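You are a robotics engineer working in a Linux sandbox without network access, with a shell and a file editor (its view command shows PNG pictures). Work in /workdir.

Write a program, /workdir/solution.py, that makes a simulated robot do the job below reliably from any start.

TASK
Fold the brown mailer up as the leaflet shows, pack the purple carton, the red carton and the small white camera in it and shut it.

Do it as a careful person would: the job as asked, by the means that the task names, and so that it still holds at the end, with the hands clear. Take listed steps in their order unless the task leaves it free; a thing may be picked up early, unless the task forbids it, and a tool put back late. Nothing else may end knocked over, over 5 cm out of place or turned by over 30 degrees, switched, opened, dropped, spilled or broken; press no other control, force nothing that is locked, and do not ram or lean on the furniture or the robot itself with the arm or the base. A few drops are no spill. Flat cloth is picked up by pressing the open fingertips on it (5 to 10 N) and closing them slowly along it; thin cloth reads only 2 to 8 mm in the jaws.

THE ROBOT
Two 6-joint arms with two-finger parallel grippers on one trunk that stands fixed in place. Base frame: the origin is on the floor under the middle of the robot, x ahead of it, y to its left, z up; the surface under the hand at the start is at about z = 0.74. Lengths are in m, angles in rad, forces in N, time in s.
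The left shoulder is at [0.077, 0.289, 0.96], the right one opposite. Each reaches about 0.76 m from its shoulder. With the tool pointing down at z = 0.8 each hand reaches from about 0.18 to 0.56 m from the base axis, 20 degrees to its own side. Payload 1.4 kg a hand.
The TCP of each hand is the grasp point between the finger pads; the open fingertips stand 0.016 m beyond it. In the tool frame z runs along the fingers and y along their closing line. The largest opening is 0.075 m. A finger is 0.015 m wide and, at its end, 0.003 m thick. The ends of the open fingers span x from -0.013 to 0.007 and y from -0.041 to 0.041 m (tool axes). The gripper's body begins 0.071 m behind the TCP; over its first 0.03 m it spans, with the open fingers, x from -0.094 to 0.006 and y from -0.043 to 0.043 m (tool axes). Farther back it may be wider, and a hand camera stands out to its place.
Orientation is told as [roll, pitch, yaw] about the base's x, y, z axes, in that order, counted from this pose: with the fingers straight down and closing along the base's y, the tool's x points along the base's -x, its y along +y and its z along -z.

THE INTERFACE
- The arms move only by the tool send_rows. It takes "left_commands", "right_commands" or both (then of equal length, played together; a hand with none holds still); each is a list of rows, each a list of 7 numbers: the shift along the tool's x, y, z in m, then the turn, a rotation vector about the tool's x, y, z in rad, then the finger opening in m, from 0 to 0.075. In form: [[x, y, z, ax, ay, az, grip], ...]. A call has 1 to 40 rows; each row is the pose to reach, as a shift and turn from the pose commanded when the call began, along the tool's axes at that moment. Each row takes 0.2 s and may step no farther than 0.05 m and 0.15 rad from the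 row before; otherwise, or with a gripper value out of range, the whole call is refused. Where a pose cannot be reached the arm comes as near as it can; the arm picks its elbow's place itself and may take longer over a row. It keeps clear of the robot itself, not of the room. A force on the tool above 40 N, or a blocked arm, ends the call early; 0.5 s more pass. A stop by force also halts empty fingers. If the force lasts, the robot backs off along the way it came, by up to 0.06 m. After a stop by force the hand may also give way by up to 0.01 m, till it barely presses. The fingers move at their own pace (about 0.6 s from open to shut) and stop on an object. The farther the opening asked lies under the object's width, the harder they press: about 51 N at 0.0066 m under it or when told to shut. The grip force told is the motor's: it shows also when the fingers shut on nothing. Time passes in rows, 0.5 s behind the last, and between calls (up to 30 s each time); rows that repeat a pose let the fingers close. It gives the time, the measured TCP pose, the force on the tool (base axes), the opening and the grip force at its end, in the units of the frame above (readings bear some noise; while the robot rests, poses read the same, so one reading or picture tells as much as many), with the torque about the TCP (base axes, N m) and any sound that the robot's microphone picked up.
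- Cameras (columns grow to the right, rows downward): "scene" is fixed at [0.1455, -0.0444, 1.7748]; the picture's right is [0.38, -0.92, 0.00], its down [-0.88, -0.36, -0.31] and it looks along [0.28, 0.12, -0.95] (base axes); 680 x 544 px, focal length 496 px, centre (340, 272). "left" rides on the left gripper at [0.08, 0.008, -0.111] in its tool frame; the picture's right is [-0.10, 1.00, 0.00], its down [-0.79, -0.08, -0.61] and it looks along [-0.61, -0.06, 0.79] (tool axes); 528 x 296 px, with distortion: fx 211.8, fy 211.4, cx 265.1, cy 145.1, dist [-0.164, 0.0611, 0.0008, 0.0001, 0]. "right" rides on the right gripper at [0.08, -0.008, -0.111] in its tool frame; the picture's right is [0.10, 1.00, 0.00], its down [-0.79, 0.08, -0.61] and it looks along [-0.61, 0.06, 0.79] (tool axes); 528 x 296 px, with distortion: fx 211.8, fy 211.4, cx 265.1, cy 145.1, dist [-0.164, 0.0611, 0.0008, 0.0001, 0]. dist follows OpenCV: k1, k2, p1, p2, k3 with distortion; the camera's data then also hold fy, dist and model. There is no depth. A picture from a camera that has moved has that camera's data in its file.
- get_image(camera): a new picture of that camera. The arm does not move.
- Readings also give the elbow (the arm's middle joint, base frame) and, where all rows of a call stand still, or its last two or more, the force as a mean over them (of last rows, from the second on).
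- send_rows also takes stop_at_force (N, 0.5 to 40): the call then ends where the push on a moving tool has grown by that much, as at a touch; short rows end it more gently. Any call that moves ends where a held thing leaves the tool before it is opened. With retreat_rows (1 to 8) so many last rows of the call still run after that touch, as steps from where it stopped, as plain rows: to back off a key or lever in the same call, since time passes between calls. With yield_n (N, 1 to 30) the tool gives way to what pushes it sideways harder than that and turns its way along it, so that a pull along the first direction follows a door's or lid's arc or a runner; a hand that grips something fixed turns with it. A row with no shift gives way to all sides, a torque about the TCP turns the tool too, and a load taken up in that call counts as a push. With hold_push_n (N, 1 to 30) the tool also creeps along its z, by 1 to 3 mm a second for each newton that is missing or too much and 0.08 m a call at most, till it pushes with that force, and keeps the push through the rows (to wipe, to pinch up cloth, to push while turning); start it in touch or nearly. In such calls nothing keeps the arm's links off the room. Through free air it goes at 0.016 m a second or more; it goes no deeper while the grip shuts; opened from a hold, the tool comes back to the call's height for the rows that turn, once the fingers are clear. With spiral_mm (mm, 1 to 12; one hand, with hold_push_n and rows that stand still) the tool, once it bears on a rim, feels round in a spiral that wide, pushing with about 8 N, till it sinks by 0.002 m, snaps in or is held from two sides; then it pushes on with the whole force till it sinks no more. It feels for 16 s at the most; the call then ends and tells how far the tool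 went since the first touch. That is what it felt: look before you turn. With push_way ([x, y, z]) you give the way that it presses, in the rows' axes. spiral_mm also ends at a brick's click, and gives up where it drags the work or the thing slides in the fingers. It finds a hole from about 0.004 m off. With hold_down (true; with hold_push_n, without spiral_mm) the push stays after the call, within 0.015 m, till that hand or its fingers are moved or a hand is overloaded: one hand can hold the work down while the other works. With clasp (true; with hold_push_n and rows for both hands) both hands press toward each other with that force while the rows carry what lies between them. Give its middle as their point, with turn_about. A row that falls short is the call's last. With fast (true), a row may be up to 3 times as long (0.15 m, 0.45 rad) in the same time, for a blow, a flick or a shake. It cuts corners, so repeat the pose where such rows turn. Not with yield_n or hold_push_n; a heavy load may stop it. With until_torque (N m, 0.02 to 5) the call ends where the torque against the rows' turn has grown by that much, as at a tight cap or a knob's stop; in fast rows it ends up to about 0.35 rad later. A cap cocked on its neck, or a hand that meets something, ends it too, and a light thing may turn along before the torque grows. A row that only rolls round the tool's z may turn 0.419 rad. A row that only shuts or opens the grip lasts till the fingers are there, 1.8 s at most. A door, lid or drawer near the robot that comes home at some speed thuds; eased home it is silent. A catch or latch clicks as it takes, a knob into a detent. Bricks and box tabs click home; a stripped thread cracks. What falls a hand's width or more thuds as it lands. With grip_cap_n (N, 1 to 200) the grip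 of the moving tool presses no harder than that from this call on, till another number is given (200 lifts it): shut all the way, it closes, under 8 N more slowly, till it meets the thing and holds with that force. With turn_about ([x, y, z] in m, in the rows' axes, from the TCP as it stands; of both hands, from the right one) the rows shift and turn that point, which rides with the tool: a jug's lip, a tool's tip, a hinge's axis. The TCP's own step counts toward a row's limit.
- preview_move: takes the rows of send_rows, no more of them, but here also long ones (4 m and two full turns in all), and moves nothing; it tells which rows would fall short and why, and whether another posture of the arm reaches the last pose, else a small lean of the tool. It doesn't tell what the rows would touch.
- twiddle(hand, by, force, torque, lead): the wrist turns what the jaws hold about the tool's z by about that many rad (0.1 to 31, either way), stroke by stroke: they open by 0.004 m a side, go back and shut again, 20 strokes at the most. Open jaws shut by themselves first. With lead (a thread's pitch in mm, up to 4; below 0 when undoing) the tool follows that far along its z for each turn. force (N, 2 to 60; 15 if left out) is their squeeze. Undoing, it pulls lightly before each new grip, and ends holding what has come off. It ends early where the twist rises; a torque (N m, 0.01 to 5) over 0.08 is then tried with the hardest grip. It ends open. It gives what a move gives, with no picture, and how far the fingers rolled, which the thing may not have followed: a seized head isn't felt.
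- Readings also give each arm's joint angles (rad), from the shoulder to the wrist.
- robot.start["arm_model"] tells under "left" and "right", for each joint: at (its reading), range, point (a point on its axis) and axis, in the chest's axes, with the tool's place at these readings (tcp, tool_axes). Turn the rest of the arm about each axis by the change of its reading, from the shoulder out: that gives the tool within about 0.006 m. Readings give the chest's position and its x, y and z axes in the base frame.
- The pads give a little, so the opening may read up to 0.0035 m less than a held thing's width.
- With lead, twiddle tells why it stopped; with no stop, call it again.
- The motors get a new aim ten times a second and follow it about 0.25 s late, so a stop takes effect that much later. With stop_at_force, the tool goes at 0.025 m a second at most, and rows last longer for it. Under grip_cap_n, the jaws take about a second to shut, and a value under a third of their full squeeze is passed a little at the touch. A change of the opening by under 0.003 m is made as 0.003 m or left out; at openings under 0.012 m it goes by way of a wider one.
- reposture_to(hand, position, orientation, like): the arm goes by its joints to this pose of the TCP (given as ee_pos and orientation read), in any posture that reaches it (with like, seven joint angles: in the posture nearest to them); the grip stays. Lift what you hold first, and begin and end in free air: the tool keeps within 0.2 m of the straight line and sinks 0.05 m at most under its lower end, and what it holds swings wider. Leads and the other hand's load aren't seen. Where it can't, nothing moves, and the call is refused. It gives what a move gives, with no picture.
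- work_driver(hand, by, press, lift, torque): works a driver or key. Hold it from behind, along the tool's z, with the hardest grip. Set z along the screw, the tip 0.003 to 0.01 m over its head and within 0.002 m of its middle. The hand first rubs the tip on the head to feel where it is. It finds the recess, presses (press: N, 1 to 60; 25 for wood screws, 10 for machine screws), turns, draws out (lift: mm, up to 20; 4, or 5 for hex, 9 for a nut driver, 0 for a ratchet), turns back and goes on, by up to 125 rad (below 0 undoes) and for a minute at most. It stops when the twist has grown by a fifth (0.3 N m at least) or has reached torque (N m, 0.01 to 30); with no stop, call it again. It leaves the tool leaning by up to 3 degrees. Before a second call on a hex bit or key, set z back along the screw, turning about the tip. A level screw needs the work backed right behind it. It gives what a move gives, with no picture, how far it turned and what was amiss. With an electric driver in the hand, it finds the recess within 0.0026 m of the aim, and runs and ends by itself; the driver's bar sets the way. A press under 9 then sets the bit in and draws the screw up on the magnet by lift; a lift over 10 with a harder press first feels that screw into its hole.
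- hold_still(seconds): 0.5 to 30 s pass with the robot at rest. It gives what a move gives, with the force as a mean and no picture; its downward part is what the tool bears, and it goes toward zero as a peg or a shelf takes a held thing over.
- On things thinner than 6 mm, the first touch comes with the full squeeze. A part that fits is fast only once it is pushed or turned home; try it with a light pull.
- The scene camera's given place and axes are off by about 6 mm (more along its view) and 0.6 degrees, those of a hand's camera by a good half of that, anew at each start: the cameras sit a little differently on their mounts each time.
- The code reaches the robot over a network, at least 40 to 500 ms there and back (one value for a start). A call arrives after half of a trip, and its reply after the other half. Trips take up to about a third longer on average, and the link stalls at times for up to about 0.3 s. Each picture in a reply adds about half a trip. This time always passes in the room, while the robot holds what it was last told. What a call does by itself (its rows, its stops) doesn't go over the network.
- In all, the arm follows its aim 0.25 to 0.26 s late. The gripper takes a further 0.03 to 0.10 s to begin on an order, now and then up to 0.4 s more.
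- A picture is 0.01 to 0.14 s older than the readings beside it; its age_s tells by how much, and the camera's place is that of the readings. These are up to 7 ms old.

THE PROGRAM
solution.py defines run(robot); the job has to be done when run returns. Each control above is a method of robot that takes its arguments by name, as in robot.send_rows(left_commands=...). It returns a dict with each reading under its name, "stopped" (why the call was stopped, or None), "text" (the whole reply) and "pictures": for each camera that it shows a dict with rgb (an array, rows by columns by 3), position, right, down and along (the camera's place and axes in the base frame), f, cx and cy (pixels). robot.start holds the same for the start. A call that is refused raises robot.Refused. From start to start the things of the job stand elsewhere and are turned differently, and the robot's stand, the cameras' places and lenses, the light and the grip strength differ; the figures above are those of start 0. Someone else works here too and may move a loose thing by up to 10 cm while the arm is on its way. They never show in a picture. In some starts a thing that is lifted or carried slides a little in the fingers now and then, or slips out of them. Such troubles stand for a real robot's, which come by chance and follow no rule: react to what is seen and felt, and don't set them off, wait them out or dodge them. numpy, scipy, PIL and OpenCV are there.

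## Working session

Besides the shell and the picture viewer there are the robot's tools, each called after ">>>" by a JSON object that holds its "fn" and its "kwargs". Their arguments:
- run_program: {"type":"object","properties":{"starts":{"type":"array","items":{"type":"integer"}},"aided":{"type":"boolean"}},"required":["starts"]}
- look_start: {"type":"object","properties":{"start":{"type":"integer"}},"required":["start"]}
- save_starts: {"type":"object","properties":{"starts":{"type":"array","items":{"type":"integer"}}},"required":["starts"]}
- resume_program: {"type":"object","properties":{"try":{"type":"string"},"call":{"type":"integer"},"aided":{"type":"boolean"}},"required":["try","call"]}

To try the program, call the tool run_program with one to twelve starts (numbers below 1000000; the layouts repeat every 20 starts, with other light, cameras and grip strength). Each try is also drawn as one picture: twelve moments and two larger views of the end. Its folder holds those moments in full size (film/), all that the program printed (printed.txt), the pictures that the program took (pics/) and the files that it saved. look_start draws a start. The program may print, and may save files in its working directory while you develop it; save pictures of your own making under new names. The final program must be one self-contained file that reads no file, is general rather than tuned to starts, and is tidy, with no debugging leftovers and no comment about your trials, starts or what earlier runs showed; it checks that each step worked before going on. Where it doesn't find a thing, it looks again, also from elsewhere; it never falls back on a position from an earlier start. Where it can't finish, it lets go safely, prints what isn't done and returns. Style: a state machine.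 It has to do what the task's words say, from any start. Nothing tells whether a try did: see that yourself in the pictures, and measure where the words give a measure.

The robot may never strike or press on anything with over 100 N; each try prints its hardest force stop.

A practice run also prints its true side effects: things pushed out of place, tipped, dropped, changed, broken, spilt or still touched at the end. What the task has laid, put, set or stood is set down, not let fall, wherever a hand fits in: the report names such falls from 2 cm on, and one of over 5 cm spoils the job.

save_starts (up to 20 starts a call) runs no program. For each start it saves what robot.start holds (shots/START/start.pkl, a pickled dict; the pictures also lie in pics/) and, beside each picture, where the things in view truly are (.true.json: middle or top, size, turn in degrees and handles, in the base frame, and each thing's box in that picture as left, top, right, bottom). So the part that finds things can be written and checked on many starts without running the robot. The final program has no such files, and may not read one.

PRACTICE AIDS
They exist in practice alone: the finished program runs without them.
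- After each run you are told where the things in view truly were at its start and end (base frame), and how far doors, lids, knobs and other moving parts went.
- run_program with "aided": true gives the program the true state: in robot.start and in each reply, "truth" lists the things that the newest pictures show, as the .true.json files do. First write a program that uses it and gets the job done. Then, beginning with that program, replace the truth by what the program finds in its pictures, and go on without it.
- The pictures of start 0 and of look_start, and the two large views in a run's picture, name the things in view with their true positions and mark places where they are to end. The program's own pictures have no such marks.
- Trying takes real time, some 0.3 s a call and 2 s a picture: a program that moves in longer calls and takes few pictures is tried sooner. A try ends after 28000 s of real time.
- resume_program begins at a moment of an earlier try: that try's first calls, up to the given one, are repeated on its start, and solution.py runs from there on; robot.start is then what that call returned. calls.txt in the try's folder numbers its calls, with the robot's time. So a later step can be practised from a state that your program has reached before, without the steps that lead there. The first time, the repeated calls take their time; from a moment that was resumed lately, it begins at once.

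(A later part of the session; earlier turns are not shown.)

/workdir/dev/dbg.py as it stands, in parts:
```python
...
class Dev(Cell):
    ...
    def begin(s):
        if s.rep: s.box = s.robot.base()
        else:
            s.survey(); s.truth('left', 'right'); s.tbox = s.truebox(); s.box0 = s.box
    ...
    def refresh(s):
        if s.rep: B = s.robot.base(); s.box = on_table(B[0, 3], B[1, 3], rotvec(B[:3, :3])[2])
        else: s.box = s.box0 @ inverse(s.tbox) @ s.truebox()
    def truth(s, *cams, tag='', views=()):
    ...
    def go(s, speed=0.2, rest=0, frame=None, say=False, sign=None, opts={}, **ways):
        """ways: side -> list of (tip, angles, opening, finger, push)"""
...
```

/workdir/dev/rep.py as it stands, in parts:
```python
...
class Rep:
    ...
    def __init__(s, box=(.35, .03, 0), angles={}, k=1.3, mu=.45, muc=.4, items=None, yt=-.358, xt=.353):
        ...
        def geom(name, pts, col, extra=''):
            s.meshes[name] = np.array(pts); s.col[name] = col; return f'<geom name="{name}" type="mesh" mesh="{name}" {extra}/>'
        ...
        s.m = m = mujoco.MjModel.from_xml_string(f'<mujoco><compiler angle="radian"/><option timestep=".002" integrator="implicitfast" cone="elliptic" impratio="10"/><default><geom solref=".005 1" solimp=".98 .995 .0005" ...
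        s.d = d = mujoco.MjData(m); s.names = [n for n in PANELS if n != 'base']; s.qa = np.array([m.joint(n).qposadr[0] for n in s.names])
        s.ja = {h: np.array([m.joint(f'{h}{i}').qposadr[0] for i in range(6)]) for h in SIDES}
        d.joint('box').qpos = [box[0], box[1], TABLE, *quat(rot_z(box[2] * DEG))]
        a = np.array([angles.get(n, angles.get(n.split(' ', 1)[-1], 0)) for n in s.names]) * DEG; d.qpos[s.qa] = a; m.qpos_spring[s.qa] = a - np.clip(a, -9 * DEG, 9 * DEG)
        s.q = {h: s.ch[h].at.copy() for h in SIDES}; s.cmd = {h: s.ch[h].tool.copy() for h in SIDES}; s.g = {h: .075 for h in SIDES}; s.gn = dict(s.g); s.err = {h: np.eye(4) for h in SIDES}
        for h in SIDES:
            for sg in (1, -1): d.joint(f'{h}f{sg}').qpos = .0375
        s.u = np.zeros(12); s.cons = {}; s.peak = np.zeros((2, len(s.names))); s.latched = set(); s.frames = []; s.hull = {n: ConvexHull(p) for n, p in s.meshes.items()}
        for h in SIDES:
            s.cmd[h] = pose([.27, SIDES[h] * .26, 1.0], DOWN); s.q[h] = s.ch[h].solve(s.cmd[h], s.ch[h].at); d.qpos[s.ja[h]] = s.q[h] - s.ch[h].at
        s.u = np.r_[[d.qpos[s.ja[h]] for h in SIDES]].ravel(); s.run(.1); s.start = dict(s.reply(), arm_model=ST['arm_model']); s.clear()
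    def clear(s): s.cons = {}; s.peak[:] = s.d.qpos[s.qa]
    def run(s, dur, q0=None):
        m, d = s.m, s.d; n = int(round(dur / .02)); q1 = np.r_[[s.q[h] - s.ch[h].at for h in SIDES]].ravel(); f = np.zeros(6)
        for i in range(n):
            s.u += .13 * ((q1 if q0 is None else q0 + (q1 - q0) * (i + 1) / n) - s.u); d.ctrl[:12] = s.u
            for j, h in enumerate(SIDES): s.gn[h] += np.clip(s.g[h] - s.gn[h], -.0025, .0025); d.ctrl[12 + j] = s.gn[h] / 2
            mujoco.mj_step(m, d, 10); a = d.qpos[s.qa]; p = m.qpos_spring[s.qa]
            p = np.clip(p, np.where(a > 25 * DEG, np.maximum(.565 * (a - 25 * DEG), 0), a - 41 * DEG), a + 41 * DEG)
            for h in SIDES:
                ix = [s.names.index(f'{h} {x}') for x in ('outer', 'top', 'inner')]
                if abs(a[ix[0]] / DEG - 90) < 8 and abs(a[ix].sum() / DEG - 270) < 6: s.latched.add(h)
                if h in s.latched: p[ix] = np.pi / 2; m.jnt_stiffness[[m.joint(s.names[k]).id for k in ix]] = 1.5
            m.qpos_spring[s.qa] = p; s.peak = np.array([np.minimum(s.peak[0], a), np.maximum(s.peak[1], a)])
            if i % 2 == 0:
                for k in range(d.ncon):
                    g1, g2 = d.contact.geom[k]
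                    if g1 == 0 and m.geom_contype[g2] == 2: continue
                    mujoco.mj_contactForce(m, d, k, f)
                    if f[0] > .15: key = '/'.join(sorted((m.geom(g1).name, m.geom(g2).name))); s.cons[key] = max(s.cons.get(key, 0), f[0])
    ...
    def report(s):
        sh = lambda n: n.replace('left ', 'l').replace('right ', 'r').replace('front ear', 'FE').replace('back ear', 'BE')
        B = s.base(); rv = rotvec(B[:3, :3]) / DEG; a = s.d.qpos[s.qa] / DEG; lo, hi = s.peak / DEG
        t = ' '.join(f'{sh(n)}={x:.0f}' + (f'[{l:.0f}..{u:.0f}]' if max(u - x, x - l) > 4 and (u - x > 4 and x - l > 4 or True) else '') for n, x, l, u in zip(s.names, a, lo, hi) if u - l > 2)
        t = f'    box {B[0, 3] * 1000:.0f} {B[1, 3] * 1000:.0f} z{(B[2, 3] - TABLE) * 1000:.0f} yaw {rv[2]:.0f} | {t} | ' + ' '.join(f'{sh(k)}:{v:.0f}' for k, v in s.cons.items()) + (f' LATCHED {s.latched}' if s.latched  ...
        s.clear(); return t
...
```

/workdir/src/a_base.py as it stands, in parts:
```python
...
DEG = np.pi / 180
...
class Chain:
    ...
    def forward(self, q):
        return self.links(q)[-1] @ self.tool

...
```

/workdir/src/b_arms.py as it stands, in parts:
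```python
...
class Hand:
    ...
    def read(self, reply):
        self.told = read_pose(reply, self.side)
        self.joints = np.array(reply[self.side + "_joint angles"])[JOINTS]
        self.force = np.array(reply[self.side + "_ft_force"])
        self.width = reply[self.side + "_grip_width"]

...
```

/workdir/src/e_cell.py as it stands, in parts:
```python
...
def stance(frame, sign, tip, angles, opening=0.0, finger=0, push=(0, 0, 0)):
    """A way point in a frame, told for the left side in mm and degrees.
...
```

View /workdir/tmp/a.png

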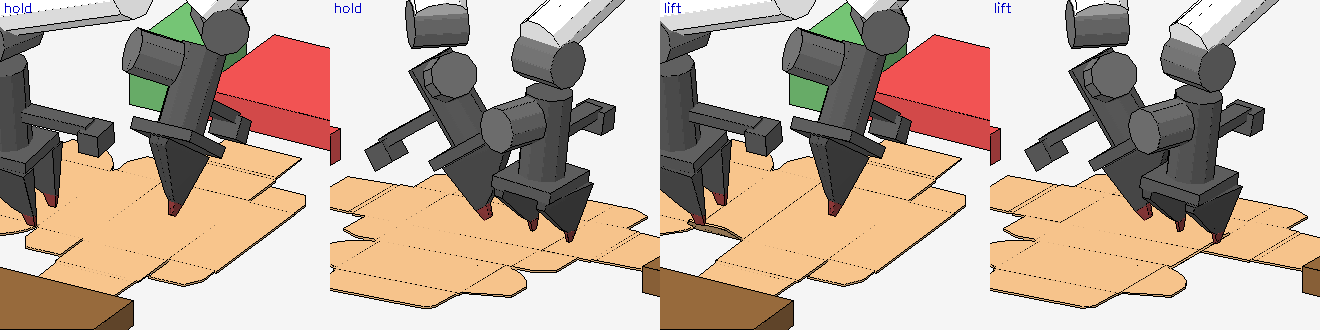

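```bash
cd /workdir
python3 - <<'E'
s=open('/workdir/dev/rep.py').read()
s=s.replace("    def clear(s): s.cons = {};","""    def near(s):
        m, d = s.m, s.d
        if not hasattr(s, 'pairs'):
            ids = lambda f: [m.geom(n).id for n in s.meshes if f(n)]
            L, R, T = ids(lambda n: n[0] == 'L'), ids(lambda n: n[0] == 'R'), ids(lambda n: n in ('shelf', 'shirts', 'bottles', 'tray', 'teal', 'leaflet'))
            s.pairs = np.array([(a, b) for a in L for b in R + T] + [(a, b) for a in R for b in T] + [(a, 0) for a in ids(lambda n: n[0] in 'LR' and n[1:4] != 'tip')])
        a, b = s.pairs.T; ok = (np.linalg.norm(d.geom_xpos[a] - d.geom_xpos[b], axis=1) < m.geom_rbound[a] + m.geom_rbound[b] + .015) | (b == 0)
        for a, b in s.pairs[ok]:
            x = mujoco.mj_geomDistance(m, d, a, b, .015, None) * 1000; key = m.geom(a).name + '~' + m.geom(b).name
            if x < 14.9 and not (b == 0 and 'fin' in key and x > 4): s.gaps[key] = min(s.gaps.get(key, 99), x)
    def clear(s): s.cons = {}; s.gaps = {};""")
s=s.replace("s.cons = {}; s.peak = np.zeros","s.cons = {}; s.gaps = {}; s.peak = np.zeros")
s=s.replace("            if i % 2 == 0:\n","            if i % 5 == 0: s.near()\n            if i % 2 == 0:\n")
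s=s.replace(" + (f' LATCHED"," + ''.join(f' !{k}={v:.0f}' for k, v in s.gaps.items()) + (f' LATCHED")
open('/workdir/dev/rep.py','w').write(s)
E
cat > dev/r2.py <<'E'
SETUP=dict(box=(.355,.03,0))
def front(c):
    H=(-80,38,-25); E=(0,5,-90); V=((170,25),(90,10)); v=25; g=40
    hold=lambda u,f=0,z=4:((u,-v+10,z),H,0,0,(0,0,-f))
    c.go(left=((-140,v,40),E,60,-1),right=hold(45,0,40))
    c.go(right=[hold(45),hold(45,12)],speed=.06)
    c.go(left=[((-139,v,12),E,60,-1),((-139,v,1),E,60,-1,(0,0,-2)),((-132,v,1),E,60,-1,(5,0,-2))],speed=.04)
    c.go(left=[((-131,v,12),E,60,-1,(5,0,0)),((-126,v,27),E,60,-1,(4,0,1))],speed=.12)
    c.truth(tag='lift')
    c.go(left=[((-140,v,30),E,60,-1),((-141,v,4),E,60,-1)],speed=.1)
    c.truth(tag='off')
    def arc(a,f,r=70.5):
        e=np.array([-np.cos(a*DEG),0,np.sin(a*DEG)]); n=np.array([np.sin(a*DEG),0,np.cos(a*DEG)])
        p=np.array([-61.5,v,1.3])+r*e-1.3*n-([0,0,10] if a<=90 else 10*e+2*n)
        push=(.26*(.44*a+24)*DEG/.065)*n-f*e
        return (p,(0,5+10*min(1,a/90),-90),60-20*min(1,a/90),-1,push)
    c.go(left=[arc(a,3) for a in (12,25,40,55,70,85)],speed=.07); c.truth(tag='85',views=V)
    c.go(left=[arc(a,3) for a in (100,112,125)],speed=.07); c.truth(tag='125',views=V)
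    c.go(right=[hold(45),hold(45,0,30),((60,120,90),H)]); c.truth(tag='free')
    c.go(left=[arc(a,f) for a,f in ((140,4),(155,3),(170,1))],speed=.07,say=True); c.truth(tag='170',views=V)
    c.go(left=[arc(a,0)[:4] for a in (150,130,110,90,75)]+[((-90,v,90),(0,10,-90),40,-1)],speed=.12); c.truth(tag='rest',views=V)
def run(robot):
    c=Dev(robot); c.begin(); front(c)
E
time python3 dev/rep.py r2
```

```text
lift     box 355 30 z-0 yaw -0 | front=23[-0..23] | Rtip+/base:16 Ltip-/table:5 Ltip-/front:5 !Lfin+~Rcam=0 !Lfin-~shelf=0 !Lrail~Rcam=12
off     box 355 30 z-0 yaw -0 | front=7[7..23] | Rtip+/base:15 Ltip-/front:3 !Lfin+~Rcam=12 !Lfin-~shelf=13
85     box 356 30 z-0 yaw -0 | front=82[7..82] | Rtip+/base:15 Ltip-/front:6 !Lfin+~Rcam=0 !Lfin-~shelf=14
  14 l cmd [-30.  25.  53.] err [-34.7   1.7  -7. ] F [-14.1   4.6   8.4] w 40.9
125     box 356 30 z-0 yaw -0 | front=87[82..87] | Rtip+/base:15 Ltip-/front:7 Rcam/front:6 !Lj5~Rj4=0 !Lj5~Rfore=9
free     box 397 19 z2 yaw -4 | front=67[65..87] | Rtip+/base:12 Ltip-/front:8 Rcam/front:5 Lfin-/front:8 Lj5/Rj4:17 leaflet/lwing:9 !Lj5~Rfore=9 !Lj5~Rj4=0 !Lfin+~Rbrk=10 !Lrail~Rbrk=9 !Lfin+~Rrail=11 !Lfin-~Rcam=15 !Lrail~Rrail=9
  18 l cmd [-2. 25. 15.] err [-34.3   0.2 -14.6] F [-10.2   4.    6.6] w 40.5
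170     box 400 14 z-0 yaw -3 | front=66 | leaflet/lwing:4 Lfin-/front:7 Ltip-/table:4
rest     box 403 9 z2 yaw -2 | front=44[44..66] back=2[0..8] lid=4[-0..5] | leaflet/lwing:3 Ltip-/table:4 Lfin-/front:3
real	0m5.064s
user	0m4.584s
sys	0m0.225s
```

```bash
cd /workdir && ls -la . src dev runs && wc -l src/* dev/*.py
```

```text
.:
total 80
drwxr-xr-x 10 agent agent  4096 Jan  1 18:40 .
drwxr-xr-x 22 root  root   4096 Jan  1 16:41 ..
drwxr-xr-x  2 agent agent  4096 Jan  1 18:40 __pycache__
drwxr-xr-x  2 agent agent  4096 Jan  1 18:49 dev
drwxr-xr-x  2 agent agent  4096 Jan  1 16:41 pics
drwxr-xr-x 14 agent agent  4096 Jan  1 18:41 runs
drwxr-xr-x 22 agent agent  4096 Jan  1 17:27 shots
-rw-r--r--  1 agent agent 29645 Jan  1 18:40 solution.py
drwxr-xr-x  2 agent agent  4096 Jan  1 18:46 src
drwxr-xr-x  3 agent agent  4096 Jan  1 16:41 start0
drwxr-xr-x  2 agent agent  4096 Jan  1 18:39 tmp

dev:
total 96
drwxr-xr-x  2 agent agent  4096 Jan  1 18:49 .
drwxr-xr-x 10 agent agent  4096 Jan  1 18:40 ..
-rw-r--r--  1 agent agent  2969 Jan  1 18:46 dbg.py
-rw-r--r--  1 agent agent   997 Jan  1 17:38 e1.py
-rw-r--r--  1 agent agent   756 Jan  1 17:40 e2.py
-rw-r--r--  1 agent agent  1957 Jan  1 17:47 e3.py
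-rw-r--r--  1 agent agent  2544 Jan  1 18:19 e4.py
-rw-r--r--  1 agent agent  1673 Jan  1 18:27 e5.py
-rw-r--r--  1 agent agent  1841 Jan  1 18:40 e6.py
-rw-r--r--  1 agent agent  4865 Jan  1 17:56 fitflat.py
-rw-r--r--  1 agent agent  1622 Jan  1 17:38 lib0.py
-rw-r--r--  1 agent agent  7459 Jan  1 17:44 lib1.py
-rw-r--r--  1 agent agent  1988 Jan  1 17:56 mailer.py
-rwxr-xr-x  1 agent agent   114 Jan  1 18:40 mk.sh
-rw-r--r--  1 agent agent  1448 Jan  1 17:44 mont.py
-rw-r--r--  1 agent agent   605 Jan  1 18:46 r1.py
-rw-r--r--  1 agent agent  1449 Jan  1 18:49 r2.py
-rw-r--r--  1 agent agent 14634 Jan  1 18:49 rep.py
-rw-r--r--  1 agent agent   959 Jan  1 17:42 vis.py

runs:
total 56
drwxr-xr-x 14 agent agent 4096 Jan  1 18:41 .
drwxr-xr-x 10 agent agent 4096 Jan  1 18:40 ..
drwxr-xr-x  4 agent agent 4096 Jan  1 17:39 002_start7
drwxr-xr-x  4 agent agent 4096 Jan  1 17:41 003_start16
drwxr-xr-x  4 agent agent 4096 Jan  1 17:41 003_start8
drwxr-xr-x  4 agent agent 4096 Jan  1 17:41 003_start9
drwxr-xr-x  4 agent agent 4096 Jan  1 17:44 004_start7
drwxr-xr-x  4 agent agent 4096 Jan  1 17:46 005_start7
drwxr-xr-x  4 agent agent 4096 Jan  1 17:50 006_start7
drwxr-xr-x  4 agent agent 4096 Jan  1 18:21 007_start11
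drwxr-xr-x  4 agent agent 4096 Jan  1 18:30 008_start11
drwxr-xr-x  4 agent agent 4096 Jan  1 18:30 008_start16
drwxr-xr-x  4 agent agent 4096 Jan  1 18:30 008_start7
drwxr-xr-x  4 agent agent 4096 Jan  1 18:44 009_start11

src:
total 40
drwxr-xr-x  2 agent agent  4096 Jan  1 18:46 .
drwxr-xr-x 10 agent agent  4096 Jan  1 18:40 ..
-rw-r--r--  1 agent agent  3390 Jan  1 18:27 a_base.py
-rw-r--r--  1 agent agent  6943 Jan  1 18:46 b_arms.py
-rw-r--r--  1 agent agent  2795 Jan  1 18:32 c_model.py
-rw-r--r--  1 agent agent 10478 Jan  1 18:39 d_calib.py
-rw-r--r--  1 agent agent  2548 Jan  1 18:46 e_cell.py
  109 src/a_base.py
  137 src/b_arms.py
   57 src/c_model.py
  195 src/d_calib.py
   56 src/e_cell.py
   46 dev/dbg.py
   17 dev/e1.py
   13 dev/e2.py
   37 dev/e3.py
   43 dev/e4.py
   22 dev/e5.py
   32 dev/e6.py
   78 dev/fitflat.py
   28 dev/lib0.py
  118 dev/lib1.py
   33 dev/mailer.py
   28 dev/mont.py
   11 dev/r1.py
   23 dev/r2.py
  151 dev/rep.py
   18 dev/vis.py
 1252 total
```

```bash
cd /workdir && cat src/a_base.py src/b_arms.py src/c_model.py
```

```text
import cv2
import numpy as np
from scipy.ndimage import map_coordinates
from scipy.optimize import least_squares
from scipy.spatial.transform import Rotation

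DEG = np.pi / 180
MM = 0.001
TABLE = 0.74
SIDES = {"left": 1, "right": -1}
DOWN = np.diag([-1.0, 1.0, -1.0])       # tool axes with the fingers straight down
JOINTS = [0, 1, 3, 4, 5, 6]             # the readings list a dummy joint at index 2


class Trouble(Exception):
    """A step did not work out."""


# ---------------------------------------------------------------- geometry

def rot(vector):
    return cv2.Rodrigues(np.asarray(vector, float))[0]


def rotvec(matrix):
    return Rotation.from_matrix(matrix).as_rotvec()


def rot_z(angle):
    return rot([0, 0, angle])


def unit(vector):
    vector = np.asarray(vector, float)
    return vector / np.linalg.norm(vector)


def pose(position=(0, 0, 0), axes=np.eye(3)):
    matrix = np.eye(4)
    matrix[:3, :3], matrix[:3, 3] = axes, position
    return matrix


def nudge(six):
    """The pose made of a shift and a rotation vector."""
    return pose(six[:3], rot(six[3:]))


def gap(a, b):
    """Shift and turn from pose a to pose b, in a's axes."""
    return np.r_[a[:3, :3].T @ (b[:3, 3] - a[:3, 3]), rotvec(a[:3, :3].T @ b[:3, :3])]


def inverse(a):
    return pose(-a[:3, :3].T @ a[:3, 3], a[:3, :3].T)


def carry(a, points):
    return np.asarray(points, float) @ a[:3, :3].T + a[:3, 3]


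def read_pose(reply, side):
    axes = Rotation.from_euler("xyz", reply[side + "_orientation"]).as_matrix() @ DOWN
    return pose(reply[side + "_ee_pos"], axes)


class Chain:
    """Kinematics of one arm."""

    def __init__(self, model, chest):
        self.at = np.array(model["at"])[JOINTS]
        self.range = np.array(model["range"])[JOINTS]
        self.points = np.array(model["point"])[JOINTS] + chest
        self.axes = np.array([unit(model["axis"][j]) for j in JOINTS])
        u, _, v = np.linalg.svd(np.array(model["tool_axes"]).T)
        self.tool = pose(np.array(model["tcp"]) + chest, u @ v)

    def links(self, q):
        frame, frames = np.eye(4), []
        for point, axis, angle in zip(self.points, self.axes, q - self.at):
            turn = rot(axis * angle)
            frame = frame @ pose(point - turn @ point, turn)
            frames.append(frame)
        return np.array(frames)

    def forward(self, q):
        return self.links(q)[-1] @ self.tool

    def jacobian(self, q):
        frames = self.links(q)
        tool = frames[-1] @ self.tool
        axes = np.einsum("nij,nj->ni", frames[:, :3, :3], self.axes)
        points = np.einsum("nij,nj->ni", frames[:, :3, :3], self.points) + frames[:, :3, 3]
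        return tool, np.vstack([np.cross(axes, tool[:3, 3] - points).T, axes.T])

    def solve(self, target, q):
        """Joint angles for a tool pose, found from q on; None if there are none."""
        q = np.array(q, float)
        for _ in range(60):
            tool, jac = self.jacobian(q)
            error = np.r_[target[:3, 3] - tool[:3, 3], tool[:3, :3] @ gap(tool, target)[3:]]
            if np.linalg.norm(error) < 1e-4:
                return q
            step = np.linalg.solve(jac.T @ jac + 1e-5 * np.eye(6), jac.T @ error)
            q += step * min(1, 0.4 / np.abs(step).max())
        return None

    def margin(self, q):
        return np.minimum(q - self.range[:, 0], self.range[:, 1] - q).min()


# ---------------------------------------------------------------- arms

FRICTION = np.array([0.005, 0.014, 0.010, 0.008, 0.008, 0.009])     # a motor trails its command by this
PLAY = np.array([0.0026, 0.0005, 0.0007, 0.0019, 0.0024, 0.0017])   # and the joint its motor by this
STIFFNESS = np.array([80, 80, 80, 10, 10, 10]) / 1.1                # of the joints, in N m per rad


class Hand:
    """One arm, with what is known of the errors in its readings and of its friction."""

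    def __init__(self, side, start):
        self.side, self.sign = side, SIDES[side]
        self.chain = Chain(start["arm_model"][side], np.array([0, 0, 0.96]))
        self.offset = np.zeros(6)       # true joint angles less their readings
        self.mount = np.zeros(6)        # error of the camera's given place
        self.heading = np.zeros(6)      # the way each joint last moved
        self.grip = 0.075
        self.push = np.zeros(3)         # the force that the fingertips are told to exert
        self.read(start)
        self.command, self.aim = self.told, self.joints

    def read(self, reply):
        self.told = read_pose(reply, self.side)
        self.joints = np.array(reply[self.side + "_joint angles"])[JOINTS]
        self.force = np.array(reply[self.side + "_ft_force"])
        self.width = reply[self.side + "_grip_width"]

    def restart(self):
        """The command is now where the hand stands."""
        self.command, self.aim, self.heading, self.push = self.told, self.joints, np.zeros(6), np.zeros(3)

    def bend(self, joints, heading):
        """What play, and the hand's weight on the wrist, add to the motors' angles."""
        frames = self.chain.links(joints)
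        weight_at = 0.55 * carry(frames[4], self.chain.points[5]) + 0.45 * carry(frames[5] @ self.chain.tool, [-0.03, 0, -0.1])
        lever = weight_at - carry(frames[3], self.chain.points[3])
        torque = np.cross(lever, [0, 0, -15.0]) @ frames[3, :3, :3] @ self.chain.axes[3]
        return np.array([0, 0, 0, 0.011 * torque, 0, 0]) - PLAY * heading

    def true(self, joints, heading):
        return self.chain.forward(joints + self.bend(joints, heading) + self.offset)

    @property
    def pose(self):
        return self.true(self.joints, self.heading)

    @property
    def goal(self):
        return self.true(self.aim, self.heading)

    def plan(self, targets):
        """Joint aims and commands for way points; a command leads its aim by the friction and the push."""
        heading, steps = self.heading, []
        before = self.aim + self.bend(self.aim, heading) + self.offset
        for target, opening, push in targets:
            q = self.chain.solve(target, before)
            if q is None or self.chain.margin(q - self.offset) < 0.04:
                raise Trouble(f"the {self.side} hand cannot reach {target[:3, 3].round(3)}")
            heading = np.clip(heading + (q - before) / 0.002, -1, 1)
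            aim, before = q - self.offset - self.bend(q, heading), q
            torque = self.chain.jacobian(q)[1].T @ np.r_[push, np.cross(target[:3, 2] * 0.016, push)]
            steps.append((aim, heading, self.chain.forward(aim + FRICTION * heading + torque / STIFFNESS), opening, push))
        return steps


class Arms:
    """Moves the hands along true poses in the base frame."""

    def __init__(self, robot):
        self.robot = robot
        self.hands = {side: Hand(side, robot.start) for side in SIDES}
        self.reply = robot.start

    def take(self, reply):
        self.reply = reply
        for hand in self.hands.values():
            hand.read(reply)
        return reply

    def anchor(self, hand):
        """Make the commanded pose a known one. The hand must be in free air."""
        here = hand.told
        angles = Rotation.from_matrix(here[:3, :3] @ DOWN).as_euler("xyz")
        self.take(self.robot.reposture_to(hand=hand.side, position=here[:3, 3].tolist(), orientation=angles.tolist()))
        hand.restart()
        hand.command = here

    def move(self, paths, speed=0.2, rest=0, **options):
        """paths: hand -> list of (pose, opening, push). Returns why the move was stopped, or None."""
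        legs = max(len(path) for path in paths.values())
        last = {hand: (hand.goal, hand.grip, hand.push) for hand in paths}
        rows = {hand: [] for hand in paths}
        for leg in range(legs):
            ends = {hand: path[min(leg, len(path) - 1)] for hand, path in paths.items()}
            spans = {hand: gap(last[hand][0], ends[hand][0]) for hand in paths}
            count = max(max(np.linalg.norm(span[:3]) / (0.2 * speed), np.linalg.norm(span[3:]) / min(0.13, 1.5 * speed))
                        for span in spans.values())
            count = max(count, *(np.linalg.norm(ends[hand][2] - last[hand][2]) / 4 for hand in paths))
            count = max(1, int(np.ceil(count - 0.02)))
            for hand, span in spans.items():
                start, opening, push = last[hand]
                rows[hand] += [(start @ nudge(span * f), opening + f * (ends[hand][1] - opening), push + f * (ends[hand][2] - push))
                               for f in np.arange(1, count + 1) / count]
            last = ends
        plans = self.within_limits({hand: hand.plan(path) for hand, path in rows.items()})
        plans = {hand: plan + plan[-1:] * rest for hand, plan in plans.items()}
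        for first in range(0, len(next(iter(plans.values()))), 40):
            commands = {}
            for hand, plan in plans.items():
                part = plan[first:first + 40]
                commands[hand.side + "_commands"] = [[*gap(hand.command, step[2]).tolist(), float(np.clip(step[3], 0, 0.075))]
                                                     for step in part]
                hand.aim, hand.heading, hand.command, hand.grip, hand.push = part[-1]
            reply = self.take(self.robot.send_rows(**commands, **options))
            if reply["stopped"]:
                for hand in plans:
                    hand.restart()
                return reply["stopped"]
        return None

    def look(self, camera):
        return View(self.robot.get_image(camera=camera)["pictures"][camera], self.hands.get(camera))

    @staticmethod
    def within_limits(plans):
        """Split the rows that step farther than a row may."""
        result = {hand: [] for hand in plans}
        before = {hand: hand.command for hand in plans}
        for steps in zip(*plans.values()):
            spans = [gap(before[hand], step[2]) for hand, step in zip(plans, steps)]
            count = 1 + int(max(max(np.linalg.norm(s[:3]) / 0.049, np.linalg.norm(s[3:]) / 0.148) for s in spans))
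            for hand, (aim, heading, command, *others), span in zip(plans, steps, spans):
                result[hand] += [(aim, heading, before[hand] @ nudge(span * (i + 1) / count), *others) for i in range(count)]
                before[hand] = command
        return result


# ---------------------------------------------------------------- the mailer

CARD = 2.6      # thickness; the mailer's measures are in mm


def corner(centre, radius, first, last):
    return [(centre[0] + radius * np.cos(a), centre[1] + radius * np.sin(a)) for a in np.radians(np.linspace(first, last, 5))]


def cut_panels():
    """The flat blank: u runs towards the lid, v to the left.

    Each panel has its parent, a point and the axis of its crease, and an outline that starts with the crease.
    """
    panels = {
        "base": (None, (0, 0), (0, 0), [(-61.5, -103.5), (61.5, -103.5), (61.5, 103.5), (-61.5, 103.5)]),
        "front": ("base", (-61.5, 0), (0, 1),
                  [(-61.5, -99.7), (-61.5, 99.7), (-132, 99.7), *corner((-132, 0), 10, 90, -90), (-132, -99.7)]),
        "back": ("base", (61.5, 0), (0, -1), [(61.5, 99.7), (61.5, -99.7), (132.5, -99.7), (132.5, 99.7)]),
        "lid": ("back", (132.5, 0), (0, -1), [(132.5, 92), (132.5, -92), (252, -92), (252, 92)]),
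        "tuck": ("lid", (252, 0), (0, -1),
                 [(252, 88), (252, -88), *corner((297, -68), 20, -90, 0), *corner((297, 68), 20, 0, 90)]),
    }
    for side, sign in SIDES.items():
        for name, parent, crease, outline in [
            ("front ear", "front", 99.7, [(-130.5, 99.7), (-64.5, 99.7), (-64.5, 156), (-116, 156), (-130.5, 130)]),
            ("back ear", "back", 99.7, [(64.5, 99.7), (130.5, 99.7), (130.5, 130), (116, 156), (64.5, 156)]),
            ("outer", "base", 103.5, [(-61.5, 103.5), (61.5, 103.5), (61.5, 174.5), (-61.5, 174.5)]),
            ("top", side + " outer", 174.5, [(-58, 174.5), (58, 174.5), (58, 181.5), (-58, 181.5)]),
            ("inner", side + " top", 181.5, [(-58, 181.5), (58, 181.5), (56, 250), (-56, 250)]),
            ("wing", "lid", 92, [(134, 92), (245, 92), (225, 153), (187, 153), (168, 143), (152, 128), (140, 111)]),
        ]:
            outline = [(u, sign * v) for u, v in outline]
            if sign < 0:
                outline = outline[1::-1] + outline[:1:-1]
            panels[f"{side} {name}"] = (parent, (0, sign * crease), (sign, 0), outline)
    return {name: (parent, np.array([*point, CARD / 2]) * MM, np.array([*axis, 0.0]), np.array(outline) * MM)
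            for name, (parent, point, axis, outline) in panels.items()}


PANELS = cut_panels()


def panel_frames(base, angles):
    """For each panel, the pose that takes it from its place in the flat blank to the base frame."""
    frames = {"base": base}
    for name, (parent, point, axis, _) in PANELS.items():
        if parent:
            turn = rot(axis * angles.get(name, 0.0) * DEG)
            frames[name] = frames[parent] @ pose(point - turn @ point, turn)
    return frames


def on_table(x, y, yaw):
    return pose([x, y, TABLE], rot_z(yaw))
```

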